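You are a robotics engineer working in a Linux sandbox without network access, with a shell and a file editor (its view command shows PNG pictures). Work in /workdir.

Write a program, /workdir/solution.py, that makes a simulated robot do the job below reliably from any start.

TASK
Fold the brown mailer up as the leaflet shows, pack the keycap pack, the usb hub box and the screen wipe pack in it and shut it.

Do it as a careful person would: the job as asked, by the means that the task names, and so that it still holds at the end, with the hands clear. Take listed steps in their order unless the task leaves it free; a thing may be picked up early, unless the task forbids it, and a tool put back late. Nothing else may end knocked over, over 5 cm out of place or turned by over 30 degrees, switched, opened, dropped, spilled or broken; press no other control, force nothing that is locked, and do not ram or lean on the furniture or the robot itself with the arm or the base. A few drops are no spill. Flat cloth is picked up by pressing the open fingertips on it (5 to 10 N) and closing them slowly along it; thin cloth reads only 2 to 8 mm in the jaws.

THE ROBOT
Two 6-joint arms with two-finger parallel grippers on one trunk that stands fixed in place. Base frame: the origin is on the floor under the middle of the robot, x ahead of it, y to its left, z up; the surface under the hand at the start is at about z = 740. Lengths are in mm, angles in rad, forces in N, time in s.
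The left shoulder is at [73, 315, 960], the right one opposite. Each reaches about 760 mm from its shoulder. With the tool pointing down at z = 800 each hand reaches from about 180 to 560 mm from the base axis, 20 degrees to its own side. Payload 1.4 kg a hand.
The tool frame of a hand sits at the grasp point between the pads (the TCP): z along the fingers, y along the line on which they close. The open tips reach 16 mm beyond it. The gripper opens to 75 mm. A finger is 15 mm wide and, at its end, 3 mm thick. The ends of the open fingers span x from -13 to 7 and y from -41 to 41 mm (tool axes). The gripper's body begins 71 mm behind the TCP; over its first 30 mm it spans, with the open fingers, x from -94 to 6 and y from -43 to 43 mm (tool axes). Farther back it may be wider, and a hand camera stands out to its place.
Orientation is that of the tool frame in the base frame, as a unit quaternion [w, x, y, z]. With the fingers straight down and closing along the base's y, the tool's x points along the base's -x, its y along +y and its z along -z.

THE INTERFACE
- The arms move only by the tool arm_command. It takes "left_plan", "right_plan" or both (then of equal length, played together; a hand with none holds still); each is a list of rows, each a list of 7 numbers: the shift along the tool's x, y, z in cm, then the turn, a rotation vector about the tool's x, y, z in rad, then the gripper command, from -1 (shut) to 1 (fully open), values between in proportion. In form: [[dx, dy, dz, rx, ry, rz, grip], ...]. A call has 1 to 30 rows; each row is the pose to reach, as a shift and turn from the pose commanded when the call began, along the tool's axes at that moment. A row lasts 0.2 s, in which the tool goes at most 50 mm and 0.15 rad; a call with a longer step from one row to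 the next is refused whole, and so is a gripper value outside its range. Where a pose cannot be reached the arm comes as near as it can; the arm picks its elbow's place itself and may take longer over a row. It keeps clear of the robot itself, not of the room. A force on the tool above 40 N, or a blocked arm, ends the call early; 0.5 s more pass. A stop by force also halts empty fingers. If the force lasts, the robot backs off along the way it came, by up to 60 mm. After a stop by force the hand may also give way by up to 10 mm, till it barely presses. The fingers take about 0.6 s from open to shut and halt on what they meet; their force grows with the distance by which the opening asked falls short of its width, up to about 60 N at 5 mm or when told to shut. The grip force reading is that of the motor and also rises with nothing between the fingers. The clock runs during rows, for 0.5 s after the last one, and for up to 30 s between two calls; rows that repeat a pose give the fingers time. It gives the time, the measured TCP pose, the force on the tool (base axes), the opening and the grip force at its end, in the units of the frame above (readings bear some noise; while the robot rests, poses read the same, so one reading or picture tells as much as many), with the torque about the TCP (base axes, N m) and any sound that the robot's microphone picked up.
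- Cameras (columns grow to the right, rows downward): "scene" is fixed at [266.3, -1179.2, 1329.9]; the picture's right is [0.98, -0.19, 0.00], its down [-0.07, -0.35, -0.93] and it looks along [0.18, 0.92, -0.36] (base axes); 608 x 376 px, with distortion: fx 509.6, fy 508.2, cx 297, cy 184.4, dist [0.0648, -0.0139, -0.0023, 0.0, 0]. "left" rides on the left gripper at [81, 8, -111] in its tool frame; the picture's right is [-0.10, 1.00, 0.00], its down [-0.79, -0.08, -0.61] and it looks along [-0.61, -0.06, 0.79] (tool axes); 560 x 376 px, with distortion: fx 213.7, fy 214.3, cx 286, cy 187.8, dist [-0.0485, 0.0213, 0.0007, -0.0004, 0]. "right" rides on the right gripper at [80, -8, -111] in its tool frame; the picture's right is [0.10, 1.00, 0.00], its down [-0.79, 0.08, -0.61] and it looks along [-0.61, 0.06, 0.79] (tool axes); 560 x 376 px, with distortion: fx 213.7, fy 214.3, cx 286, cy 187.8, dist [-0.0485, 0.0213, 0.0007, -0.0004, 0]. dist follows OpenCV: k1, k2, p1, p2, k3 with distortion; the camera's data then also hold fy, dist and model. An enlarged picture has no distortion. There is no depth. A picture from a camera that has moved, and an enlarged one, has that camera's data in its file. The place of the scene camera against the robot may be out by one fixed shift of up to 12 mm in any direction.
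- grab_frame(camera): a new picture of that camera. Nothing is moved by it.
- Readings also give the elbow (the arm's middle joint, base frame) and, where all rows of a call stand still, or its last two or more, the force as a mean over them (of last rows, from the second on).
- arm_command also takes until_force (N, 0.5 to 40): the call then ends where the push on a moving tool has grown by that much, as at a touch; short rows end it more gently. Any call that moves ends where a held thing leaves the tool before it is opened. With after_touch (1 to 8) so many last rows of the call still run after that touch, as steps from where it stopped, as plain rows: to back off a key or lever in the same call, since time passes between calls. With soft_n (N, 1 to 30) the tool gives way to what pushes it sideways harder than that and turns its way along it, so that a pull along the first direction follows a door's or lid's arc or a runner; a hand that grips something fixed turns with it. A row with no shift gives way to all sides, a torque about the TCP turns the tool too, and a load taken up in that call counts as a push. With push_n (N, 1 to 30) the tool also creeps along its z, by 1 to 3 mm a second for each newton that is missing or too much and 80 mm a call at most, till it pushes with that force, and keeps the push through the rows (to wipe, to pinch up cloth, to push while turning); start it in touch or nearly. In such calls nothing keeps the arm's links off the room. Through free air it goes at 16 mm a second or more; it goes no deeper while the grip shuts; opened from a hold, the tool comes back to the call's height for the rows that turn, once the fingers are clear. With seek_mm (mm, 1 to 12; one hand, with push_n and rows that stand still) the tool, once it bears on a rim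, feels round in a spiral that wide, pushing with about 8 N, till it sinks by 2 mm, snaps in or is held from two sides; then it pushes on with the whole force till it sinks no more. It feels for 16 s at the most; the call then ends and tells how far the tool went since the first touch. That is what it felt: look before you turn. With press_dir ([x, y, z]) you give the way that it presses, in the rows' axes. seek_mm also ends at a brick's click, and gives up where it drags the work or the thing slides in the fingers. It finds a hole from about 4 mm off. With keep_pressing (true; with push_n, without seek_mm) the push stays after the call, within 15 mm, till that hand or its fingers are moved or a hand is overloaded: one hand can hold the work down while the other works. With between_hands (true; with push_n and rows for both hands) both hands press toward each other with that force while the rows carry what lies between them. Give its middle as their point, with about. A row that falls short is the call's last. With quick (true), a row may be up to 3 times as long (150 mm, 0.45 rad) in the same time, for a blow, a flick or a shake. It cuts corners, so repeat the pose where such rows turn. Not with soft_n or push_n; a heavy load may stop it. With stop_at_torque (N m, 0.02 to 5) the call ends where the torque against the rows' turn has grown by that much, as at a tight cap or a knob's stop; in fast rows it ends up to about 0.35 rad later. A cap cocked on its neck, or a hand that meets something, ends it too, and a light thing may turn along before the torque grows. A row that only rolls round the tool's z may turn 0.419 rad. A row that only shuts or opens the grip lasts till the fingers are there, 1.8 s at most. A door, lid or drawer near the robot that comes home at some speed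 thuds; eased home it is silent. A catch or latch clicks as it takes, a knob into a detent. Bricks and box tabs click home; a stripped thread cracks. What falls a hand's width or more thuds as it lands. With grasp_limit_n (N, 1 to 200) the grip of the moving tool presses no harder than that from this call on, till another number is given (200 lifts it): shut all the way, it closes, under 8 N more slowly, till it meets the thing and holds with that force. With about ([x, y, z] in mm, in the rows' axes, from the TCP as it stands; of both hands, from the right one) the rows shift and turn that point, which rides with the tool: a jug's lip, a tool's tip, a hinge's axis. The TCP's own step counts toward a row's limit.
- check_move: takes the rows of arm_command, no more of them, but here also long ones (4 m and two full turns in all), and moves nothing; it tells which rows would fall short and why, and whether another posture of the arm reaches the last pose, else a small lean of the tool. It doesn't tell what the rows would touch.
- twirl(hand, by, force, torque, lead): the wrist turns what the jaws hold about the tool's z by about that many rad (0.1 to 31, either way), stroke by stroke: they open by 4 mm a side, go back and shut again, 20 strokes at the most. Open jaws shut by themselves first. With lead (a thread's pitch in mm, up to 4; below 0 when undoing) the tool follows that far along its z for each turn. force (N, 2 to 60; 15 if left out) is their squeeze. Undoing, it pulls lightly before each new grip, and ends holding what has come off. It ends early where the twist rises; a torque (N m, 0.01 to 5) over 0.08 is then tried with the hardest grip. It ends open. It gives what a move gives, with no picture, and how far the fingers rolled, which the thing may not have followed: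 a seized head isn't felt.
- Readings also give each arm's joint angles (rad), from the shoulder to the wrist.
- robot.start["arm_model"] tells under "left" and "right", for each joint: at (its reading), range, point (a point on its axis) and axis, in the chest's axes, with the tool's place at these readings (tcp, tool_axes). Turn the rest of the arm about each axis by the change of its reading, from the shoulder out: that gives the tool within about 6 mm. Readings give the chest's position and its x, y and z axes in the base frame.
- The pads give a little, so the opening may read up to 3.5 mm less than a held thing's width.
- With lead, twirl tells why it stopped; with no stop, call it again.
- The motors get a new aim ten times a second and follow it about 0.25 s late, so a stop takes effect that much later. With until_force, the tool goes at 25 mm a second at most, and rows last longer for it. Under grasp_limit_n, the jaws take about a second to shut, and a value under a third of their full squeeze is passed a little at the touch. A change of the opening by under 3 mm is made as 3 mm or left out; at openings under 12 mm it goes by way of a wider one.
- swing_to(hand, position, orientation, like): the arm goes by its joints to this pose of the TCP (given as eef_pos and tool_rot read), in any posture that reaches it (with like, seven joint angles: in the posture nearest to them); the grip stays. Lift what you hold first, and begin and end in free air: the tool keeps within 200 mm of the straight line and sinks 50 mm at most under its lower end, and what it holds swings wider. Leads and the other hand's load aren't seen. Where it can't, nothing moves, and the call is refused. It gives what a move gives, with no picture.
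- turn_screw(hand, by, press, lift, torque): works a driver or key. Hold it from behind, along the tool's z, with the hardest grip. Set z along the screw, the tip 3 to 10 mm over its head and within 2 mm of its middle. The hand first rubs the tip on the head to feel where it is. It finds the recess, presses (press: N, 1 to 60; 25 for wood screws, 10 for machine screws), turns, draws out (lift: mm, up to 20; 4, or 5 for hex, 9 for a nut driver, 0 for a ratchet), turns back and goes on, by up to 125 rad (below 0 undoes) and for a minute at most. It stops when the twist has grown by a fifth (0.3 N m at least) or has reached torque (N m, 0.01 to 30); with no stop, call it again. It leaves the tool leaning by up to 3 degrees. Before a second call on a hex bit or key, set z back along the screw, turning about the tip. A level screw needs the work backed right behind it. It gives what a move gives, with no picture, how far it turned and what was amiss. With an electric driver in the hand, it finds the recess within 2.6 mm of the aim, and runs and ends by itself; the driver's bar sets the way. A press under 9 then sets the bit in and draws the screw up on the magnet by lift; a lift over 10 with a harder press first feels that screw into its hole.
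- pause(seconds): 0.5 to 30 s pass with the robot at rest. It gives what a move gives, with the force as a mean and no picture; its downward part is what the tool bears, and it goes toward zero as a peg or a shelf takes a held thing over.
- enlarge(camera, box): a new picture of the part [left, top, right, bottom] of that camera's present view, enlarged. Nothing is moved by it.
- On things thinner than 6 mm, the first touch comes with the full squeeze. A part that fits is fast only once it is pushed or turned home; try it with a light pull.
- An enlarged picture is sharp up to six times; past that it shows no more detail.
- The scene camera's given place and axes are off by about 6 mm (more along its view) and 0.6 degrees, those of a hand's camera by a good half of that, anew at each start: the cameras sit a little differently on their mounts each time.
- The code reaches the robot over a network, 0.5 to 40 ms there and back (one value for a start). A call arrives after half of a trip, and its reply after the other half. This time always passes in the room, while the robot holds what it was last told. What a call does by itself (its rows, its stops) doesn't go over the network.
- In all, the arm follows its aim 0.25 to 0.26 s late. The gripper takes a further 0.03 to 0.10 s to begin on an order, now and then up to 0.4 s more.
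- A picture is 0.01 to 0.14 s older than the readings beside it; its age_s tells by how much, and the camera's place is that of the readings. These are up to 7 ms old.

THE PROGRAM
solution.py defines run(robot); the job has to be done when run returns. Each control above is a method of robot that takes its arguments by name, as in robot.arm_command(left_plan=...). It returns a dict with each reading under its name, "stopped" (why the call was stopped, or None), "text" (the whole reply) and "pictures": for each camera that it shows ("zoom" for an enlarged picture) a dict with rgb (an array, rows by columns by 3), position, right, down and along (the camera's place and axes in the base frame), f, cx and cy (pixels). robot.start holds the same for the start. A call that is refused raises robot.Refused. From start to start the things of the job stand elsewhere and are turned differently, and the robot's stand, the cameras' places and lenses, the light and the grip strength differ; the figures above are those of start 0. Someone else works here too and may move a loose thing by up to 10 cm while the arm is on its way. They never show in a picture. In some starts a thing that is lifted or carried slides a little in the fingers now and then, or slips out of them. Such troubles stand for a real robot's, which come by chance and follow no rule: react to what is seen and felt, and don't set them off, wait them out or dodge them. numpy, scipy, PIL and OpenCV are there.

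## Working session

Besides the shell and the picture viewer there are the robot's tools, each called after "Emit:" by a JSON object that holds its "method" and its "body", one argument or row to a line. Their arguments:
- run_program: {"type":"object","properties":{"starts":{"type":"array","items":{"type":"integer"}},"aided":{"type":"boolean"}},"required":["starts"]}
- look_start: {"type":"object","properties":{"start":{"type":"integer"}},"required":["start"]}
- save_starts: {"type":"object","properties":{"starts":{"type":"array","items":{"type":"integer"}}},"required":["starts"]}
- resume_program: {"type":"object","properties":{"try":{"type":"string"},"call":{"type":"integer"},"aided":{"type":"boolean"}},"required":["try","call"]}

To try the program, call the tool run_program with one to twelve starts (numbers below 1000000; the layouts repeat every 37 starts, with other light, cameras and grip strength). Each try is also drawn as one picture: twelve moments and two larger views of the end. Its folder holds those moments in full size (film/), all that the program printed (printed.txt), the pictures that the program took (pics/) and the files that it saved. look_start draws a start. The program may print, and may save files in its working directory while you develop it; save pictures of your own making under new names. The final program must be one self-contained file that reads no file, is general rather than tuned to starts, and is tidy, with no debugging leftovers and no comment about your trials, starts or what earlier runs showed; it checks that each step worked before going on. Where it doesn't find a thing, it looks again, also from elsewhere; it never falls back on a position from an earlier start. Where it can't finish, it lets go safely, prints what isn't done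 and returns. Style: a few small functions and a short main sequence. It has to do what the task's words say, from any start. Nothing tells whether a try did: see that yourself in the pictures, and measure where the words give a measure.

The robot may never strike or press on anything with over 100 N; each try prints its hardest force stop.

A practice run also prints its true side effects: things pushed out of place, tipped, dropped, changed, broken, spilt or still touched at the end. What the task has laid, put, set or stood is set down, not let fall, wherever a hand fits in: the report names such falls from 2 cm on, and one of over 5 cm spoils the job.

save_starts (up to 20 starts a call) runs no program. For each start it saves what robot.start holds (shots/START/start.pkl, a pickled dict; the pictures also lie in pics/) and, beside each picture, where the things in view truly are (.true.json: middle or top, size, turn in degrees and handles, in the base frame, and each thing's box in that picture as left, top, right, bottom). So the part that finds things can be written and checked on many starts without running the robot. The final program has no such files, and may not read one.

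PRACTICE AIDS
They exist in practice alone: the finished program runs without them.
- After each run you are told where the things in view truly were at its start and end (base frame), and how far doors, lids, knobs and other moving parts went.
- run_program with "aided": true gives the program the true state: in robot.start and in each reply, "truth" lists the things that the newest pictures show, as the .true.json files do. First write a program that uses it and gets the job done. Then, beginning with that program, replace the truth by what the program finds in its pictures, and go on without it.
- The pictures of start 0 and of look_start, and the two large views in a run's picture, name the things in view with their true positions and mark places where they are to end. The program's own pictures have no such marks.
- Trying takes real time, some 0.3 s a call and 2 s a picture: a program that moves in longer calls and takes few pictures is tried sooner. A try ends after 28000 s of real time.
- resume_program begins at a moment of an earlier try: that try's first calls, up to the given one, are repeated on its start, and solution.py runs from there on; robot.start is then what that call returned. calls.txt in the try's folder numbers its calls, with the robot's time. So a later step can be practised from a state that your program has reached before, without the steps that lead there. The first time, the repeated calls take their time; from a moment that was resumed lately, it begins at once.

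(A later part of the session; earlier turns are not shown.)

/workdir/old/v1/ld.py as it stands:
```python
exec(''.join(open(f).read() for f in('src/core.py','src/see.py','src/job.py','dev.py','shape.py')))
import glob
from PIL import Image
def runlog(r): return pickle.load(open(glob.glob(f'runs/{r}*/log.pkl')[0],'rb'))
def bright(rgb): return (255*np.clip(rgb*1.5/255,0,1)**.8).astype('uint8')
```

```bash
cd /workdir && cat src/see.py dev.py ed.py
```

```text
# ------------------------------------------------------------------ seeing

FINGER_OUTLINE = np.array([(-30, 1.2, -11), (-7, .3, 16), (6, .2, 16.9), (6, 3.3, 18.3), (6, 8.2, -9.5), (6, 25.5, -51)])


def grown(mask, size):
    return cv2.dilate(np.uint8(mask), np.ones((size, size))) > 0


def shrunk(mask, size):
    return ~grown(~mask, size)


class View:
    """A picture sorted by colour, and the place of its camera."""

    def __init__(self, picture):
        self.focal = np.array([picture["f"], picture.get("fy", picture["f"])])
        self.middle = np.array([picture["cx"], picture["cy"]])
        u, _, vt = np.linalg.svd(np.array([picture["right"], picture["down"], picture["along"]]).T)
        self.eye, self.axes = np.array(picture["position"], float), u @ vt
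        lens = np.r_[np.c_[np.diag(self.focal), self.middle], [[0, 0, 1]]]
        maps = cv2.initUndistortRectifyMap(lens, np.array(picture.get("dist", np.zeros(5)), float), None, lens,
                                           picture["rgb"].shape[1::-1], cv2.CV_32F)
        rgb = cv2.remap(np.float32(picture["rgb"]) + 2, *maps, cv2.INTER_LINEAR, borderMode=cv2.BORDER_REPLICATE)
        self.sort_colours(cv2.GaussianBlur(rgb, (0, 0), .7))

    def sort_colours(self, rgb):
        plain = rgb[rgb[..., 0] < 1.22 * rgb[..., 2]]
        black, light = np.percentile(plain[:, 1], (8, 60))
        white = np.median(plain[plain[:, 1] >= light], 0)
        rgb = rgb * (white[1] / white)
        self.grey, vivid = rgb.mean(2), np.ptp(rgb, axis=2)
        rg, gb = np.log(rgb[..., 0] / rgb[..., 1]), np.log(rgb[..., 1] / rgb[..., 2])
        hues = {"brown": (rg + gb > .27) & (gb < 2.8 * rg), "yellow": (gb > .55) & (gb > 2.8 * rg) & (rg > 0),
                "green": (rg < -.22) & (gb > .05), "blue": (rg < -.15) & (gb < -.25)}
        cores = {name: shrunk(hue & (vivid > 8), 2) for name, hue in hues.items()}
        cores["brown"] &= ~grown(shrunk(cores["yellow"], 3), 9)
        strong = vivid > .45 * cv2.dilate(vivid, np.ones((7, 7)))
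        self.masks = {name: core | (grown(core, 5) & strong) for name, core in cores.items()}
        dark = (self.grey < 2.2 * black) & ~cores["brown"]
        self.masks["robot"] = grown(shrunk(dark, 6), 10)
        self.masks["brown"] |= dark & grown(cores["brown"], 9)
        self.background = ~np.any(list(self.masks.values()), 0)

    def project(self, points):
        d = (points - self.eye) @ self.axes
        return self.middle + self.focal * d[..., :2] / np.maximum(d[..., 2:], 1)

    def silhouette(self, faces):
        """How much of each pixel these polygons cover."""
        height, width = self.grey.shape
        canvas = np.zeros((2 * height, 2 * width), np.uint8)
        for face in faces:
            if ((face - self.eye) @ self.axes[:, 2]).min() < 10:
                face = np.linspace(face, np.roll(face, -1, 0), 20, axis=1).reshape(-1, 3)
                face = face[(face - self.eye) @ self.axes[:, 2] > 10]
            if len(face):
                cv2.fillPoly(canvas, [np.int32(self.project(face) * 32 + 8.5)], 255, shift=4)
        return cv2.resize(canvas, (width, height), interpolation=cv2.INTER_AREA) / np.float32(255)


class Fit:
    """Fits the numbers of a model, which gives polygons for them, to what has one colour in some views."""

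    def __init__(self, views, colour, model, expected, spreads):
        self.model, self.expected, self.spreads = model, np.array(expected, float), np.array(spreads, float)
        self.x, self.views = self.expected.copy(), views
        self.seen = [np.float32(view.masks[colour] & ~(view.masks["robot"] & (colour == "brown"))) for view in views]
        self.known = [seen + view.background for view, seen in zip(views, self.seen)]

    def misfit(self, x, coarse):
        faces, parts = self.model(x), [(x - self.expected) / self.spreads]
        for view, seen, known in zip(self.views, self.seen, self.known):
            image = (view.silhouette(faces) - seen) * known
            for _ in range(coarse):
                image = cv2.pyrDown(image) * 1.4
            parts.append(image.ravel())
        return np.concatenate(parts)

    def scan(self, index, values):
        trials = [np.where(np.arange(len(self.x)) == index, value, self.x) for value in (self.x[index], *values)]
        self.x = min(trials, key=lambda x: np.square(self.misfit(x, 2)).sum())

    def refine(self, levels):
        for coarse in levels:
            steps = np.eye(len(self.x)) * .4 * 2 ** coarse
            slopes = np.array([self.misfit(self.x + step, coarse) - self.misfit(self.x - step, coarse) for step in steps])
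            self.covariance = 4 * steps @ np.linalg.inv(slopes @ slopes.T) @ steps
            way = np.linalg.solve(slopes @ slopes.T, slopes @ self.misfit(self.x, coarse)) @ steps * 2
            self.x = min((self.x - share * way for share in (0, .5, 1, 2, 4)),
                         key=lambda x: np.square(self.misfit(x, coarse)).sum())
        return self.x

    def agreement(self):
        """The share of the model's outline along which the colour is seen to end, and the pixels that bear it out."""
        good = bad = 0
        for view, seen in zip(self.views, self.seen):
            shape = view.silhouette(self.model(self.x)) > .5
            inner, outer = shrunk(shape, 5) & ~shrunk(shape, 7), grown(shape, 7) & ~grown(shape, 5)
            good += seen[inner].sum()
            bad += view.background[inner].sum() + seen[outer].sum()
        return good / (good + bad + 20)


def locate(thing, views):
    """Puts the thing where it best fits a patch of its colour on the table; tells whether there is one."""
    best = least = .7
    for view in views:
        _, _, stats, middles = cv2.connectedComponentsWithStats(np.uint8(view.masks[thing.colour]))
        for patch in 1 + np.argsort(-stats[1:, 4])[:3]:
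            ray = view.axes @ np.r_[(middles[patch] - view.middle) / view.focal, 1]
            x, y, _ = view.eye + ray * (TABLE + 8 - view.eye[2]) / min(ray[2], -.01)
            area = view.silhouette(thing.moved((x, y, 0)).faces()).sum()
            if not (150 < x < 800 and abs(y) < 720 and .25 * area < stats[patch, 4] < 2.5 * area):
                continue
            fit = Fit([view], thing.colour, lambda place: thing.moved(place).faces(), (x, y, 0), (200, 200, 500))
            size = int(np.log2(area) / 2) - 2
            fit.refine([size] * 3)
            fit.scan(2, range(-90, 90, 12))
            fit.refine(np.repeat(range(size, 0, -1), 2))
            if fit.agreement() > best:
                best = fit.agreement()
                thing.put(*fit.x)
    return best > least


def fit_mount(picture, p, R, width):
    """The hand camera's place and turn in the tool frame, from the outline of the open fingers."""
    view = View(picture)
    eye, axes = R.T @ (view.eye - p), R.T @ view.axes
    outline = FINGER_OUTLINE + [0, width / 2, 0]
    shares = [np.linspace(*s) for s in ((.1, .8, 6), (.15, .7, 5), (.4, .6, 5), (.15, .85, 8), (.1, .7, 10))]
    rim = np.array([(a + (b - a) * s, unit(b - a)) for a, b, some in zip(outline, outline[1:], shares) for s in some])
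    points, along = np.vstack([rim, rim * [1, -1, 1]]).transpose(1, 0, 2)

    def pixels(nudge, where=points):
        view.eye, view.axes = eye + nudge[:3], rotation(nudge[3:] / 200) @ axes
        return view.project(where)
    nudge = np.zeros(6)
    for reach in (10, 6, 3, 2):
        out = unit((pixels(nudge, points + along / 5) - pixels(nudge))[:, ::-1] * np.repeat([(1, -1), (-1, 1)], len(rim), 0))
        found, rise = steepest_rise(np.log(view.grey + 8) * 50 if reach > 2 else view.grey, pixels(nudge), out, reach)
        nudge = least_squares(lambda x: np.r_[((pixels(x) - found) * out).sum(1)[rise > 6], x[:3] / 10, x[3:] / 4.7],
                              nudge, loss="cauchy", f_scale=max(.5, reach / 5)).x
    return np.r_[eye + nudge[:3], rotvec(rotation(nudge[3:] / 200) @ axes)]


def steepest_rise(image, pixels, ways, reach):
    """Where the image rises most steeply within `reach` pixels along each way, and by how much."""
    steps = np.arange(-reach - 1, reach + 1.01, .25)
    values = map_coordinates(image.T, (pixels + steps[:, None, None] * ways).T, order=1, mode="nearest")
    rises, steps = values[:, 8:] - values[:, :-8], steps[4:-4]
    best = rises.max(1)
    weights = np.clip(rises - .6 * best[:, None], 0, None) * (abs(steps - steps[rises.argmax(1), None]) < 2) + 1e-9
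    offsets = weights @ steps / weights.sum(1)
    return pixels + offsets[:, None] * ways, best * (abs(offsets) < reach - .3)
# ---- development harness
import pickle, base64, traceback, time, sys, types, io, zlib
np.set_printoptions(precision=1,suppress=True,linewidth=200)
NAME={'front wall':'front','back wall':'back','lid':'lid','tuck flap':'tuck'};SHORT=dict(front='F',back='B',lid='Lid',tuck='T')
for _s,_k in((1,'left'),(-1,'right')):
    for _a,_b,_c in(('front ear','front ear','fe'),('back ear','back ear','be'),('outer wall','outer','o'),('wall top','top','t'),('inner wall','inner','i'),('lid wing','wing','w')): NAME[_k+' '+_a]=(_b,_s);SHORT[_b,_s]=_k[0]+_c
def true_mailer(T,fresh):
    m=T['brown mailer'];an=[np.radians(m['yaw']+90)]
    for k,o in(('front wall',90),('back wall',-90),('left outer wall',0),('right outer wall',180)):
        if k in fresh and 'fake' not in T[k]: an+=[np.arctan2(T[k]['axis'][1],T[k]['axis'][0])-np.radians(o)]*2
    r=Mailer(*m['centre'][:2],np.degrees(np.angle(np.exp(2j*np.array(an)).sum())/2));r.folds.update({v:float(T[k]['now']) for k,v in NAME.items() if k in T});return r
def I(x): return str(np.round(x).astype(int).tolist()).replace(',','')
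class Spy:
    def __init__(s,r):
        s.r=r;s.start=r.start;s.Refused=r.Refused;s.n=0;s.f=open('out.txt','w');s.T={};s.fresh=set();s.log=[];s.marks={};s.tag='';s.kw={};s.job=None;s.last=r.start;s.old={};s.moves=[];s.looks=[]
        s.seen(r.start)
        if 'scene' in r.start.get('pictures',{}): s.scene={k:v for k,v in r.start['pictures']['scene'].items() if k!='rgb'}
    def seen(s,r):
        if r.get('truth'):
            d={t['name'].replace('brown mailer ',''):t for t in r['truth']};s.T.update(d);s.fresh=set(d)
            for w,sg in(('back',1),('front',-1)):
                for sd,k in((1,'left'),(-1,'right')):
                    if w+' wall' not in d and f'{k} {w} ear' in d:
                        a=np.array(d[f'{k} {w} ear']['axis'])*sd;s.T[w+' wall']=dict(s.T.get(w+' wall',{}),now=np.degrees(np.arctan2(a[2]*sg,np.hypot(*a[:2])*np.sign(a[0]))),fake=1);s.fresh.add(w+' wall')
    def P(s,*a): print(*a,file=s.f,flush=True)
    def __getattr__(s,name):
        def call(**kw):
            r=getattr(s.r,name)(**kw);s.n+=1;s.seen(r);s.kw=kw
            if 't' in r and 'left_width' in r: s.last=r
            if r.get('stopped'): s.P('! STOPPED',s.n,r['stopped'][:110])
            for l in r['text'].split('\n'):
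                if name=='arm_command' and l.strip() and not l.startswith(('t:','left_','right_','left joints','right joints','chest','stopped','truth','stops so')): s.P('!',s.n,l[:200])
            for k,p in (r.get('pictures') or {}).items():
                if name in('grab_frame','enlarge'): s.log.append(dict(n=s.n,tag=s.tag,cam=kw['camera'],pic={**p,'rgb':cv2.imencode('.png',p['rgb'])[1]},T=dict(s.T),fresh=s.fresh,state=s.state()))
            return r
        return call
    def state(s):
        if s.job is None: return
        s.job.robot=None;b=zlib.compress(pickle.dumps(s.job));s.job.robot=s;return b
    def mark(s,name): s.marks[name]=dict(n=s.n,state=s.state(),scene=s.scene,T=dict(s.T))
    def zoom(s,P,half,tag=''):
        c=s.scene;d=np.array(P)-c['position'];z=d@c['along'];s.tag=tag
        x=c['cx']+c['f']*(d@c['right'])/z;y=c['cy']+c['f']*(d@c['down'])/z;h=c['f']*half/z
        s.enlarge(camera='scene',box=[int(v) for v in(max(0,x-1.6*h),max(0,y-h),min(608,x+1.6*h),min(376,y+h))]);s.tag=''
    def new(s,k,v):
        r='' if s.old.get(k)==v else v;s.old[k]=v;return r
    def place(s,x,y,turn):
        a,b=getattr(s.job,'gauge',(Thing(),Thing()));return np.r_[b.world(a.local(np.array([x,y,740])))[:2],turn-a.place[2]+b.place[2]]
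    def packs(s):
        o='';m=s.job.mailer
        for p in s.job.packs:
            if p.name in s.fresh:
                t=s.T[p.name];q=s.place(*t['centre'][:2],t['yaw'])
                if s.new(p.name,str((t['centre'],t['yaw'],t.get('tilt')))): o+=f" {p.name[:3]}{I(m.local(np.r_[q[:2],t['centre'][2]]))}{(q[2]-m.place[2]+90)%180-90:.0f}/{t.get('tilt')}"
        return o
    def st(s,tag=''):
        b=s.job;m=b.mailer
        o=f"{tag} #{s.n} "+' '.join(s.new(a.name,f"{a.name[0].upper()}{I(m.local(a.tip()))}e{I(m.axes.T@(a.tip()-a.aim.tip))}w{a.width:.0f}"+(f"f{s.last[a.name+'_contact_force'][2]:.0f}" if a.name+'_plan' in s.kw and s.last[a.name+'_contact_force'][2]>8 else '')) for a in b.arms)
        if 'brown mailer' in s.fresh: t=s.T['brown mailer'];o+=s.new('M',f" M{I(s.place(*true_mailer(s.T,s.fresh).place)-m.place)}"+(f"/{t.get('tilt')}" if t.get('tilt') else ''))
        o+=' '+' '.join(s.new(k,f"{SHORT[NAME[k]]}={round(s.T[k]['now'])}") for k in sorted(s.fresh) if k in NAME and (abs(s.T[k]['now'])>1.6 or k in s.old))
        s.P('   '+' '.join((o+s.packs()).split()))
def _wrap(cls,name,after):
    f=getattr(cls,name)
    def g(*a,**k):
        try: return f(*a,**k)
        finally: after(*a,**k)
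    setattr(cls,name,g)
def _caller():
    f=sys._getframe(2)
    while f.f_code.co_name in('g','fine','go','travel','follow','<genexpr>','<lambda>'): f=f.f_back
    return f.f_code.co_name
def _went(b,ways,step=8,**k):
    if step<30 or _caller() not in('look','search','survey','inspect','slide','holding'): S.st(_caller())
    for a in ways:
        if not a.aim.push.any(): S.moves.append((a.side,step,_caller(),a.q,a.wanted,a.command,a.drive))
def _agree(f,_=Fit.agreement): S.agree=_(f);return S.agree
def _looked(b,*c,hands=(),**k):
    m=b.mailer;o=f"look {len(hands) and hands[0].name[0]} #{S.n} {I(m.place)} a={S.agree:.2f}"
    t=true_mailer(S.T,S.fresh) if S.T else None
    if t: o+=f" err{m.place-S.place(*t.place)}"
    for n,a in m.folds.items():
        if S.new(('est',n),f'{a:.1f}') not in('','0.0') or (t and abs(t.folds[n]-a)>8): o+=f" {SHORT[n]}={a:.0f}"+(f"({t.folds[n]:.0f})" if t else '')
    S.P(' '+' '.join(o.split()));S.looks.append((S.n,c,len(hands) or 2))
def _locate(th,views,_=locate):
    r=_(th,views);t=S.T.get(th.name);o=''
    if t and r: e=th.place-S.place(*t['centre'][:2],t['yaw']);e[2]=(e[2]+90)%180-90;o=f'err{e}'
    S.P(f' locate #{S.n}',th.name[:6],r,I(th.place),o);return r
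def hooks():
    global locate,let_go
    def let_go(b,_=let_go):
        e=sys.exc_info()[1]
        if e: S.P('== RETRY',repr(e),[f'{f.name}:{f.lineno}' for f in traceback.extract_tb(e.__traceback__) if f.name not in('g','fine','go','play','attempt')]);S.zoom(b.mailer.world((0,0,80)),200,'fail')
        _(b)
    def fine(b,ways,step=8,_=Body.go,**k):
        name=_caller()
        if name not in FINE or step==30: return _(b,ways,step,**k)
        t=''
        for aims in list(zip(*ways.values())):
            if t: S.st(' .')
            t+=_(b,{a:[x] for a,x in zip(ways,aims)},step,**k)
        return t
    Body.go=fine
    _wrap(Body,'go',_went);_wrap(Body,'wait',lambda b,t:t>1 and S.st('wait'));_wrap(Job,'look',_looked);Fit.agreement=_agree;locate=_locate
    _wrap(Arm,'learn',lambda a,m,c,_:S.P('  learn',a.name,m*np.repeat([1,1000],3),np.sqrt(np.diag(c))*np.repeat([1,1000],3),round(S.agree,2)))
class Unp(pickle.Unpickler):
    def find_class(s,m,n): return globals()[n] if not m.startswith(('numpy','builtins','copyreg')) and n in globals() else super().find_class(m,n)
def loads(b): return Unp(io.BytesIO(zlib.decompress(b))).load()
_m=types.ModuleType('sol');sys.modules['sol']=_m
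for _k,_v in list(globals().items()):
    if isinstance(_v,type) and _v.__module__==Spy.__module__ and _v is not Spy: setattr(_m,_k,_v);_v.__module__='sol'
FIRST,LAST,TRIES,FINE=0,99,4,()
def run(robot):
    global S
    S=Spy(robot);hooks()
    try:
        if 'STATE' in globals():
            d=pickle.loads(base64.b64decode(STATE));b=loads(d['state']);b.robot=S;S.n=d['n'];S.scene=d['scene'];S.T={**d['T'],**S.T} if S.T else {}
        else: b=Job(S)
        S.job=b
        if 'test' in globals(): return test(b)
        for i,(name,step,*args) in list(enumerate(steps(b)))[FIRST:LAST+1]:
            S.mark(str(i));S.P(f'== {i} {name} call {S.n} t={S.last["t"]:.0f}')
            step(b,*args) if TRIES==1 else attempt(b,step,*args)
            if i==0 and S.T: b.gauge=(true_mailer(S.T,S.fresh),Thing(*b.mailer.place));S.P(' sites',I(b.first_site),I(b.site))
        S.mark(str(i+1));S.P(f'== END call {S.n} t={S.last["t"]:.0f}')
    except Exception as e:
        S.P('== FAIL',repr(e),[f'{f.name}:{f.lineno}' for f in traceback.extract_tb(e.__traceback__) if f.name!='g']);S.zoom(S.job.mailer.world((0,0,80)),200,'fail')
    finally: pickle.dump(dict(log=S.log,marks=S.marks,moves=S.moves,looks=S.looks),open('log.pkl','wb'))
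import glob
def rep(a,b,n=1):
    hit=[f for f in glob.glob('src/*.py')+['dev.py'] if a in open(f).read()]
    assert len(hit)==1,(a[:60],hit)
    s=open(hit[0]).read();assert n==0 or s.count(a)==n,(a[:60],s.count(a));open(hit[0],'w').write(s.replace(a,b))
def fn(name,text):
    """replace a top-level function or a method by text"""
    import ast
    hit=[]
    for f in glob.glob('src/*.py'):
        t=ast.parse(open(f).read())
        for n in t.body:
            for m,full in [(n,getattr(n,'name',''))]+([(m,n.name+'.'+getattr(m,'name','')) for m in n.body] if isinstance(n,ast.ClassDef) else []):
                if full==name: hit.append((f,min([m.lineno]+[d.lineno for d in m.decorator_list]),m.end_lineno))
    assert len(hit)==1,(name,hit)
    f,a,b=hit[0];L=open(f).read().split('\n');L[a-1:b]=text.strip('\n').split('\n') if text else [];open(f,'w').write('\n'.join(L))
```

```bash
cd /workdir && cat ld.py dry.py && ls runs | tail -8 && ls runs/065_start14 && wc runs/065_*/out.txt
```

```text
for _f in('src/core.py','src/model.py','src/see.py','src/job.py','src/steps.py','dev.py','shape.py'): exec(compile(open(_f).read(),_f,'exec'))
import glob
from PIL import Image
def runlog(r): return pickle.load(open((glob.glob(f'runs/{r}/log.pkl')+glob.glob(f'runs/{r}*/log.pkl'))[0],'rb'))
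def bright(rgb): return (255*np.clip(rgb*1.5/255,0,1)**.8).astype('uint8')
def pic(l): return {**l['pic'],'rgb':cv2.imdecode(l['pic']['rgb'],1)}
def sheet(ims,cols=3,name='v/m.png',scale=1):
    ims=[cv2.resize(i,ims[0].shape[1::-1]) for i in ims];ims=ims+[ims[0]*0]*(-len(ims)%cols);im=np.vstack([np.hstack(ims[i:i+cols]) for i in range(0,len(ims),cols)])
    Image.fromarray(cv2.resize(im,None,fx=scale,fy=scale,interpolation=cv2.INTER_AREA)).save(name)
def getview(l):
    b=loads(l['state']);h=b.hand(1 if l['cam']=='left' else -1);b.robot=types.SimpleNamespace(grab_frame=lambda camera:{'pictures':{camera:pic(l)}});return h.view(),b,h
def resid(v,faces,colour='brown'):
    f=Fit([v],colour,None,[0],[1]);s=v.silhouette(faces);seen=f.seen[0];k=f.known[0]
    im=np.stack([seen,.5*(seen+s),s],2)*.6+.4*((seen+s)>0)[...,None]*abs(seen-s)[...,None]*np.stack([seen,0*s,s],2)
    im=np.where(k[...,None]>0,im,.2+.1*s[...,None]);return np.uint8(im*255)
# python3 dry.py 'starts' FIRST LAST : kinematic dry run with collision margins
import sys,inspect as insp
exec(open('ld.py').read())
import json
def truth(s):
    T={}
    for c in['scene','left','right']:
        for t in json.load(open(f'shots/{s}/pics/000_{c}.true.json'))['things']: T[t['name']]=t
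    return T
TR=[];rows={1:[],-1:[]};adv=Arm.advance
def advance(s,aim):
    r=adv(s,aim);rows[s.side].append((s.wanted,aim));p,R=chain(s.side,r[0])[:2];TR.append(p[0]+R[0]@CAMERA-20*abs(R[0,1])-168 if (p+R@CAMERA)[2]<915 else 99);return r
Arm.advance=advance
def panel_gap(Z,m):
    R,t=m.frames();best=(99,'','')
    for k,X in Z.items():
        if k=='finger' and not FAST: X=X[np.tile(_F[:,2]<-12,2)]
        for i,(n,pn) in enumerate(PANELS.items()):
            L=(X[:,:3]-t[i])@R[i];O=np.float32(pn[3]);near=(abs(L[:,2])<X[:,3]+8)&(L[:,:2]>O.min(0)-45).all(1)&(L[:,:2]<O.max(0)+45).all(1)
            for l,r in zip(L[near],X[near,3]):
                g=np.hypot(max(0,-cv2.pointPolygonTest(O,(l[0],l[1]),True)),l[2])-r-1.5
                if g<best[0]: best=(round(g),k,n)
    return best
class Fake:
    Refused=KeyError
    def reading(s):
        r=dict(text='click',stopped=None)
        for a in b.arms:
            p,R=chain(a.side,a.wanted)[:2];q=Rotation.from_matrix(R).as_quat();w=a.aim.width
            if w==0 and (a.load or any(f.f_code.co_name=='take' for f,_ in traceback.walk_stack(sys._getframe()))): w=CUR.size[1]
            r.update({a.name+'_eef_pos':p,a.name+'_tool_rot':[q[3],*q[:3]],a.name+'_width':w})
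        return r
    def arm_command(s,**k):
        global FAST
        n=max(map(len,rows.values()));W={};fs=[];f=sys._getframe(1)
        while f: fs.append((f.f_code.co_name,f.f_lineno));f=f.f_back
        FAST='travel' in dict(fs)
        def bad(k,v,*x):
            if k not in W or v<W[k][0]: W[k]=(round(float(v),2),*x)
        for i in sorted(set(range(0,n,max(1,n//8)))|{n-1}) if ON else []:
            Z={}
            for a in b.arms:
                sd=a.side;q,aim=rows[sd][i] if rows[sd] else (a.wanted,a.aim);Z[sd]=spheres(sd,solve_joints(sd,aim.tip-TIP*aim.axes[:,2],aim.axes),aim.width)
                if not rows[sd]: continue
                if joint_room(q)<.07: bad('room%d'%sd,joint_room(q),q.round(2).tolist(),i)
                for nm,X in Z[sd].items():
                    z=(X[:,2]-X[:,3]).min()-740
                    if nm!='finger' and z<20: bad('table',z,sd,nm)
                    g=(np.hypot(np.clip(X[:,0]-130,0,None),np.clip(abs(X[:,2]-870)-22,0,None))-X[:,3]).min()
                    if nm!='upper' and g<15: bad('platform',g,sd,nm)
                if len(sys.argv)>4: continue
                g=panel_gap(Z[sd],b.mailer)
                if g[0]<4 and (FAST or g[1]!='finger'): bad('panel',*g,sd,i)
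            g=gap(Z[1],Z[-1])
            if g[0]<20: bad('arms',*g,i)
        if ON and TR and min(TR)<6: bad('trunk',min(TR))
        TR.clear()
        ln=[f'{a}:{l}' for a,l in fs if a not in('go','play','travel','follow','<module>','<lambda>')][:3]
        if W and str(ln) not in SEEN: SEEN.add(str(ln));print(' ',*ln,n,W)
        rows[1].clear();rows[-1].clear();return s.reading()
    def pause(s,**k): return s.reading()
    def grab_frame(s,**k): return s.start
Hand.view=Hand.calibrate=lambda h:None
def look(job,*c,hands=(),place=LOOKOUT):
    job.travel({h:[h.at(*place,frame=Thing(*np.clip(job.mailer.place,(290,-40,-8),(420,130,12))))] for h in hands or job.arms})
    if 'tuck' in c: job.mailer.folds['lid']=-17
Job.look=look
def locate(th,views):
    if not th.place.any(): t=T.get(th.name) or T['brown mailer'];th.put(*t['centre'][:2],t['yaw']+90*(th.name=='mailer'))
    return True
for st in eval(sys.argv[1]):
    SEEN=set();T=truth(st);S=Fake();S.start=pickle.load(open(f'shots/{st}/start.pkl','rb'));b=Job(S);print('start',st)
    for i,(name,step,*args) in list(enumerate(steps(b)))[:int(sys.argv[3])+1]:
        ON=i>=int(sys.argv[2]);CUR=args and args[0];p0=getattr(CUR,'place',None)
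        try: step(b,*args)
        except Trouble as e: print('  TROUBLE',name,e,[f'{f.name}:{f.lineno}' for f in traceback.extract_tb(e.__traceback__)]);break
        if ON and p0 is not None and abs(CUR.place-p0)[:2].max()>1: print('  moved',CUR.name,I(p0),I(CUR.place))
061_start22
062_start0
063_start0
064_start0
065_start0
065_start14
065_start22
065_start3
calls.txt
film
film.png
log.pkl
out.txt
pics
printed.txt
solution.py
  143  1627  8681 runs/065_start0/out.txt
  165  1891 10505 runs/065_start14/out.txt
  173  1913 10744 runs/065_start22/out.txt
  212  2573 14294 runs/065_start3/out.txt
  693  8004 44224 total
```

```bash
cd /workdir && awk '/^== 4/{p=1} p' runs/065_start14/out.txt | cut -c1-150
```

```text
== 4 raise the lid call 57 t=76
 look 0 #62 [394 -10 4] a=0.99 err[ 0.2 0.3 -0.1]
   slide #64 L[-24 126 25]e[-4 1 -1]w0 R[-23 -127 24]e[-3 -2 -2]w0
   slide #65 L[-23 127 13]e[-3 2 -1]w0 R[-24 -126 11]e[-4 -1 -3]w0
   slide #66 L[-59 140 6]e[-1 1 0]w0 R[-60 -114 5]e[-3 -2 -1]w0 M[-35 8 -1]
   slide #67 L[-53 136 47]e[5 -2 1]w0 R[-51 -109 50]e[6 2 4]w0
 look 0 #72 [358 0 3] a=0.99 err[-0.1 1.3 -0.5]
   holding #74 L[-33 150 198]e[-1 0 -2]w0 R[-6 -38 29]e[-1 -3 -2]w0 M[0 -1 0]
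   holding #75 R[-4 -35 13]e[1 0 -1]w0
   holding #76 R[-4 -36 4]e[1 -1 -2]w0f26
 look l #79 [359 -1 3] a=0.98 err[ 0.7 0.4 -0.5]
   pry #80 L[196 91 29]e[0 0 -2]w64 R[-5 -35 5]e[1 -1 -1]w0 M[-1 0 1]
   pry #81 L[193 92 6]e[-1 3 0]w64f10
   pry #82 L[183 87 6]e[-3 1 0]w68
   pry #83 L[182 87 6]e[-4 1 0]w68
   pry #85 L[131 87 106]e[-5 1 -3]w68 B=39 lw=8 Lid=13
   wait #86
   pry #87 L[183 94 73]e[-3 0 -1]w67 B=15 lw=1 Lid=0
 look l #90 [359 0 3] a=0.97 err[ 0.8 1.7 -0.3] B=15(15)
   fold_back #91 L[186 94 74]e[-1 0 -2]w68 R[-5 -37 5]e[1 -1 -1]w0 M[-1 -2 0]
   fold_back #92 L[193 93 29]e[-1 4 -2]w68 B=12 Lid=-1
   fold_back #93 L[71 95 136]e[5 0 4]w69 B=67 lw=5 Lid=10
   wait #94 R[-5 -36 5]e[1 -1 -1]w0
   fold_back #95 L[191 102 99]e[1 2 0]w68 B=33 lw=1 Lid=1
 look l #98 [358 1 3] a=0.98 err[-0.3 2. -0.4] B=36(33) Lid=-2(1)
   holding #99 L[-28 149 200]e[1 0 0]w0 R[-1 -33 59]e[4 3 3]w0 M[0 -2 0]
== 5 stand the front wall up call 99 t=175
 look 0 #104 [358 0 3] a=0.99 err[ 0.1 1. -0.3] B=34(33) Lid=0(1)
   slide #106 L[-23 126 25]e[-3 1 -1]w0 R[-22 -127 25]e[-2 -2 -1]w0 M[0 -1 0]
   slide #107 L[-21 124 14]e[-1 -1 0]w0 R[-20 -126 13]e[0 -1 -1]w0
   slide #108 L[-19 126 5]e[-9 0 -1]w0f10 R[-21 -125 6]e[4 -2 0]w0
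   slide #109 L[-9 121 48]e[2 -5 2]w0 R[-21 -124 48]e[4 -1 2]w0
 look 0 #114 [359 0 2] a=0.99 err[ 0.1 1.3 -0.5] B=33(33) Lid=1(1)
   holding #116 L[19 26 30]e[-3 1 -1]w0 R[-37 -149 198]e[-2 0 -2]w0
   holding #117 L[19 25 14]e[-3 0 0]w0
   holding #118 L[22 24 3]e[0 -1 -3]w0f24
 look r #121 [359 -1 3] a=0.98 err[ 0.2 0.9 -0.3] B=32(33) Lid=2(1)
   pry #122 L[21 25 2]e[-1 -1 -4]w0 R[-100 -49 30]e[-2 -3 -1]w61
   pry #123 R[-99 -48 3]e[-2 -2 -2]w61
   pry #124 R[-90 -47 4]e[-1 -1 -2]w61
   pry #125 R[-88 -46 4]e[0 0 -2]w61
   pry #126 R[-28 -35 24]e[52 11 -4]w61 F=4
   wait #127
   pry #128 R[-103 -48 18]e[1 -2 -3]w61
 look r #131 [359 0 3] a=0.98 err[ 0.2 1.3 -0.3] F=2(4) B=31(33) Lid=3(1)
== RETRY Trouble('the front wall did not come off the table') ['stand_front:980']
   let_go #134 L[33 55 171]e[0 -3 1]w20 R[-32 -150 199]e[0 0 0]w0 F=5
 look 0 #140 [357 1 2] a=0.99 err[-1.4 2.4 -0.5] B=36(33) Lid=-3(1)
 look 0 #145 [358 0 3] a=0.99 err[-0.7 1.3 -0.3] B=35(33) Lid=-1(1)
   holding #147 L[19 26 31]e[-3 1 0]w0 R[-29 -150 201]e[2 -1 1]w0 M[1 -1 0] F=4
   holding #148 L[19 25 13]e[-3 0 -1]w0
   holding #149 L[19 26 2]e[-3 1 -4]w0f24 M[1 -2 0]
 look r #152 [359 -1 3] a=0.98 err[ 0.5 1.7 -0.2] B=33(33) Lid=0(1)
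   pry #153 L[19 26 2]e[-2 0 -4]w0 R[-100 -49 29]e[-2 -3 -2]w61 M[0 -2 0]
   pry #154 R[-98 -49 4]e[-2 -3 -2]w60
   pry #155 L[19 26 2]e[-2 1 -4]w0 R[-89 -47 4]e[-1 -1 -2]w61 F=3
   pry #156 R[-88 -46 4]e[0 0 -2]w61
   pry #157 R[-29 -36 24]e[50 10 -4]w61 M[1 -2 1] F=7 Lid=0
   wait #158
   pry #159 R[-102 -48 18]e[1 -2 -3]w61
 look r #162 [360 -1 3] a=0.98 err[ 0.7 1.4 -0. ] F=7(7) B=32(33) Lid=1(0)
== RETRY Trouble('the front wall did not come off the table') ['stand_front:980']
   let_go #165 L[30 56 172]e[0 -4 2]w20 R[-36 -150 199]e[0 0 0]w0 M[0 -1 0]
 look 0 #171 [360 -1 3] a=0.99 err[-0.9 1.8 -0.1] F=9(7) B=35(33) Lid=-2(0)
 look 0 #176 [359 0 3] a=0.99 err[-1. 2.1 -0.2] F=8(7) B=35(33) Lid=-2(0)
   slide #178 L[-25 126 25]e[-5 1 -1]w0 R[-23 -127 25]e[-3 -2 -1]w0 M[1 -2 0]
   slide #179 L[-23 125 13]e[-3 0 -1]w0 R[-22 -127 12]e[-2 -2 -2]w0
   slide #180 L[-18 126 6]e[-7 0 0]w0f11 R[-22 -125 6]e[5 -2 0]w0 M[0 -2 0]
   slide #181 L[-6 122 49]e[5 -5 3]w0 R[-21 -123 48]e[6 0 2]w0
 look 0 #186 [360 -1 3] a=0.98 err[ 0.4 1.4 -0.2] F=7(7) B=32(33) Lid=1(0)
   holding #188 L[19 26 31]e[-3 1 0]w0 R[-39 -147 199]e[-2 0 -1]w0 M[0 -1 0]
   holding #189 L[17 26 12]e[-5 1 -2]w0 R[-38 -147 199]e[-2 0 -1]w0
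   holding #190 L[23 24 3]e[1 -1 -3]w0f24
 look r #193 [361 -1 3] a=0.98 err[ 1.1 1.1 -0.7] F=6(7) B=32(33) Lid=1(0)
   pry #194 L[21 24 2]e[0 -1 -4]w0 R[-98 -48 30]e[0 -2 -1]w60 M[-1 -1 1]
   pry #195 R[-97 -48 4]e[-1 -2 -1]w60
   pry #196 R[-88 -46 4]e[0 0 -1]w64 F=6
   pry #197 R[-87 -46 4]e[1 0 -2]w64
   pry #198 L[21 25 2]e[0 -1 -4]w0 R[-76 -46 23]e[3 0 -5]w62 M[0 -1 1] F=40
   wait #199 R[-76 -46 23]e[3 0 -4]w62 F=41
   pry #200 R[-103 -46 19]e[1 0 -2]w61 F=21
 look r #203 [361 -2 3] a=0.98 err[ 0.1 0.6 -0.2] F=21(21) B=31(33) Lid=2(0)
   fold_front #204 L[21 25 2]e[-1 -1 -4]w0 R[-115 -45 45]e[-2 -3 -2]w36 M[0 -1 0]
   fold_front #205 R[-96 -39 14]e[-1 3 0]w37 F=19
   fold_front #207 R[-6 -39 43]e[-4 3 2]w36f11 F=139 lfe=-7 rfe=-7
   wait #208 R[-5 -39 42]e[-3 3 1]w36 F=141 lfe=-12 rfe=-12
   fold_front #209 R[-71 -42 84]e[0 0 1]w36 F=84 lfe=-1 rfe=-1
 look r #212 [360 -2 3] a=0.98 err[-0.4 0.9 -0.4] F=84(84) B=32(33) Lid=2(0)
   fold_front #213 R[-48 -42 96]e[1 0 -1]w36
   fold_front #214 R[-36 -46 53]e[9 -4 -1]w36 F=98
   fold_front #215 L[21 25 2]e[-1 0 -4]w0 R[1 -42 40]e[-1 0 4]w37f13 F=145 lfe=-21 rfe=-21
   wait #216 R[2 -42 38]e[0 0 2]w36 F=148 lfe=-33 rfe=-33
   fold_front #217 L[21 25 2]e[-1 -1 -4]w0 R[-66 -43 87]e[0 -1 1]w36 F=88 lfe=-16 rfe=-16
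 look r #220 [359 -2 3] a=0.84 err[-1.1 0.4 -0.4] F=84(88) B=34(33) Lid=-1(0) lfe=0(-16) rfe=0(-16)
   fold_front #221 L[22 25 2]e[-1 0 -4]w0 R[-47 -42 97]e[1 0 0]w37 M[1 0 0]
   fold_front #222 R[-46 -44 52]e[-1 -2 -3]w37
   fold_front #223 R[7 -42 38]e[2 0 7]w37f13 F=151 lfe=-43 rfe=-43
   wait #224 R[9 -39 36]e[4 3 4]w37 F=155 lfe=-58 rfe=-58
   fold_front #225 R[-62 -42 88]e[-1 0 1]w37 F=93 lfe=-32 rfe=-32
 look r #228 [360 -2 3] a=0.84 err[-0.8 0.5 -0.1] F=85(93) B=33(33) Lid=0(0) lfe=0(-32) rfe=0(-32)
   holding #229 L[26 21 58]e[4 -5 2]w0 R[-34 -150 199]e[-3 0 -1]w0
== 6 stand the back wall up call 229 t=449
   holding #231 L[25 22 58]e[2 -4 2]w0 R[-3 -178 32]e[-3 0 1]w69
   holding #232 R[0 -178 14]e[0 0 0]w69
   holding #233 R[-1 -178 6]e[-1 0 0]w69f27 B=32 F=92
 look l #236 [359 -1 3] a=0.85 err[-1.2 1.2 -0.5] F=86(92) B=34(32) Lid=-1(0) lfe=0(-32) rfe=0(-32)
   fold_back #237 L[148 98 116]e[-2 1 -1]w68 R[1 -179 6]e[-1 0 0]w69 M[1 -1 1]
   fold_back #238 L[169 91 73]e[-3 1 -4]w68
   fold_back #240 L[-46 92 59]e[4 3 0]w69 R[1 -178 6]e[-1 0 0]w69 B=138 F=91 lbe=-2 lfe=-30 lw=4 rbe=-2
   wait #241 L[-47 92 59]e[3 3 -1]w69 R[1 -179 6]e[-1 0 0]w69 B=140 lbe=-8 rbe=-8
   fold_back #242 L[100 111 163]e[2 2 0]w68 B=81 lbe=-1 lw=2 Lid=1 rbe=-1
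 look l #245 [362 -2 4] a=0.80 err[1.4 0.3 0.3] F=84(91) B=84(80) Lid=-3(1) lfe=0(-30) rfe=0(-32)
   fold_back #246 L[2 111 160]e[1 -1 0]w68 R[-4 -177 6]e[-1 0 0]w69 M[-1 0 0] B=80 lw=1
   fold_back #247 L[46 103 146]e[-4 0 -1]w68 B=78
   fold_back #248 L[-73 98 41]e[-17 9 -11]w68 R[-4 -178 6]e[-1 0 0]w69 B=77
   wait #249 L[-74 99 40]e[-18 9 -12]w68
   fold_back #250 L[90 110 165]e[1 0 -1]w68 R[-4 -177 6]e[-1 0 0]w69 B=67 lw=0 Lid=0
 look l #253 [360 -1 3] a=0.82 err[ 0.1 1.9 -0.1] F=85(91) B=70(67) Lid=-2(0) lfe=0(-30) rfe=0(-32)
   fold_back #254 L[47 108 160]e[0 0 1]w69 R[-2 -179 6]e[-1 0 0]w69 M[0 -2 0]
   fold_back #255 L[88 100 137]e[-2 0 -1]w69 B=64
   fold_back #257 L[-44 88 47]e[19 -1 8]w69f12 M[0 -2 0]/1 B=142 F=70 lbe=-10 lfe=-46 lw=-5 Lid=10 rbe=-10 ro=-2
   wait #258 L[-47 88 44]e[17 -1 4]w69 B=146 F=66 lbe=-22 lfe=-45 Lid=8 rbe=-22 ri=2 ro=-4
   fold_back #259 L[77 113 169]e[2 2 -1]w69 M[-1 -2 1] B=86 F=74 lbe=-9 lw=-6 Lid=2 rbe=-9 ri=0 ro=-1
 look l #262 [360 -1 3] a=0.73 err[ 1.1 1.8 -0.6] F=85(74) B=89(86) lfe=0(-32) lbe=0(-9) rfe=0(-32) rbe=0(-9)
== RETRY Trouble('the mailer does not look as expected') ['stand_back:940', 'overfold:859', 'look:593', 'look:674']
   let_go #265 L[-31 151 199]e[0 0 0]w0 R[-1 -213 171]e[1 2 1]w75 M[-1 -2 0] F=75 lfe=-32 Lid=1 ro=0
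 look 0 #271 [360 -1 3] a=0.72 err[ 1.1 1.8 -0.1] F=85(75) lfe=0(-32) lbe=0(-9) rfe=0(-32) rbe=0(-9)
== RETRY Trouble('the mailer does not look as expected') ['look:674']
 look 0 #279 [360 -1 3] a=0.73 err[ 1.1 1.8 -0.1] F=85(75) lfe=0(-32) lbe=0(-9) rfe=0(-32) rbe=0(-9)
== RETRY Trouble('the mailer does not look as expected') ['look:674']
 look 0 #287 [360 -1 3] a=0.72 err[ 1.1 1.8 -0.1] F=85(75) lfe=0(-32) lbe=0(-9) rfe=0(-32) rbe=0(-9)
== RETRY Trouble('the mailer does not look as expected') ['look:674']
== FAIL Trouble('the mailer does not look as expected') ['run:1335', 'attempt:1192', 'look:674']
```

```bash
cd /workdir && awk '/^== 5/{p=1} p' runs/065_start0/out.txt | cut -c1-150 | head -50
```

```text
== 5 stand the front wall up call 99 t=178
 look 0 #104 [359 88 21] a=0.97 err[-0.2 -0.4 -0.6] B=35(34) Lid=-1(1)
   slide #106 L[-25 127 25]e[-5 2 -1]w0 R[-22 -126 25]e[-2 -1 -1]w0 M[0 0 1]
   slide #107 L[-24 126 12]e[-4 1 -2]w0 R[-22 -126 13]e[-2 -1 -1]w0
   slide #108 L[3 26 5]e[5 -2 -1]w0 R[-105 -200 6]e[1 -1 0]w0 M[3 -88 -18] B=31
   slide #109 L[4 26 48]e[5 -2 2]w0 R[-101 -199 49]e[5 0 3]w0
 look 0 #114 [362 1 3] a=0.98 err[ 0.3 1.1 -0.7] B=31(31) Lid=-0(1)
   slide #116 L[-24 127 24]e[-4 2 -2]w0 R[-21 -127 25]e[-1 -2 -1]w0 M[0 -1 1]
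   slide #117 L[-22 125 12]e[-2 0 -2]w0 R[-21 -126 13]e[-1 -1 -1]w0
   slide #118 L[-13 125 5]e[2 0 -1]w0 R[-29 -126 6]e[2 -1 0]w0 M[-2 -1 -2]
   slide #119 L[-8 124 48]e[6 -1 2]w0 R[-28 -125 50]e[3 0 4]w0
 look 0 #124 [360 0 1] a=0.97 err[ 0.6 0.4 -0.4] B=32(31) Lid=-1(1)
   holding #126 L[19 24 31]e[-3 -1 0]w0 R[-35 -150 200]e[-1 0 0]w0 M[-1 0 0] Lid=0
   holding #127 L[20 26 13]e[-2 1 -1]w0
   holding #128 L[22 25 3]e[0 0 -3]w0f24
 look r #131 [360 -1 1] a=0.98 err[ 0.2 -0.9 -0.1] B=32(31) Lid=-2(-0)
   pry #132 L[22 26 3]e[0 0 -3]w0 R[-98 -47 30]e[0 -1 -1]w61 M[0 1 0]
   pry #133 R[-97 -48 6]e[-1 -2 0]w61f10
   pry #134 R[-88 -47 6]e[0 -1 0]w61
   pry #135 R[-87 -46 5]e[1 0 0]w61
   pry #136 L[24 28 2]e[1 1 -4]w0 R[-25 -26 46]e[55 20 18]w62 M[5 0 2]
   wait #137
   pry #138 L[24 27 2]e[1 1 -4]w0 R[-103 -49 20]e[1 -3 -1]w63
 look r #141 [365 -1 4] a=0.98 err[-0.1 -0.4 -0.1] F=2(0) Lid=-1(-0)
== RETRY Trouble('the front wall did not come off the table') ['stand_front:980']
   let_go #144 L[32 58 172]e[-2 -4 2]w20 R[-43 -149 200]e[0 0 0]w0 M[1 1 0]
 look 0 #150 [366 0 3] a=0.97 err[-0.3 -0.3 -0.6] B=33(31) Lid=-3(-0)
 look 0 #155 [365 1 3] a=0.97 err[-1.1 0.9 -1. ] B=31(31) Lid=-1(-0)
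   holding #157 L[19 25 30]e[-3 0 -1]w0 R[-27 -152 198]e[1 -1 -2]w0 M[1 -1 1]
   holding #158 L[21 24 15]e[-1 -1 1]w0
   holding #159 L[19 28 2]e[-3 3 -4]w0f25
 look r #162 [363 -1 4] a=0.98 err[-2.9 -1.2 -0.3] B=30(31) Lid=-0(-0)
   pry #163 L[20 30 2]e[-4 3 -4]w0 R[-100 -46 29]e[-2 0 -1]w61 M[3 1 0]
   pry #164 R[-99 -47 5]e[-3 -1 0]w61f11 M[3 0 0]
   pry #165 R[-86 -45 6]e[2 1 0]w61
   pry #166 R[-84 -45 6]e[4 1 0]w62
   pry #167 L[23 31 2]e[-1 4 -4]w0 R[-21 -28 46]e[58 18 18]w61 M[7 0 3]
   wait #168 R[-22 -28 46]e[58 18 18]w61 M[7 1 3]
   pry #169 L[23 31 2]e[-2 4 -4]w0 R[-101 -48 19]e[2 -2 -2]w61 M[7 0 3]
 look r #172 [370 -1 6] a=0.98 err[ 0.4 0.1 -0.1] F=2(1) B=32(31) Lid=-1(-0)
== RETRY Trouble('the front wall did not come off the table') ['stand_front:980']
   let_go #175 L[31 61 172]e[0 -4 2]w20 R[-46 -149 200]e[0 0 0]w0 M[0 1 0]
 look 0 #181 [371 0 6] a=0.98 err[ 0.9 0. -0.5] B=32(31) Lid=-1(-0)
 look 0 #186 [369 1 5] a=0.97 err[-0.5 1.5 -1. ] B=31(31) Lid=-0(-0)
   slide #188 L[-23 127 24]e[-3 2 -2]w0 R[-24 -126 25]e[-4 -1 -1]w0 M[1 -2 1]
   slide #189 L[-22 127 11]e[-2 2 -3]w0 R[-24 -126 11]e[-4 -1 -3]w0
   slide #190 L[-16 125 5]e[2 0 -1]w0 R[-42 -124 6]e[1 -1 0]w0 M[-5 -4 -3]
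   slide #191 L[-11 124 51]e[7 -2 5]w0 R[-37 -122 50]e[7 1 4]w0
 look 0 #196 [364 -2 2] a=0.97 err[-0.2 -0.1 -0.1] B=31(31) Lid=0(-0)
   holding #198 L[20 27 30]e[-2 2 -1]w0 R[-40 -150 199]e[-2 -3 -1]w0 M[0 0 0]
```

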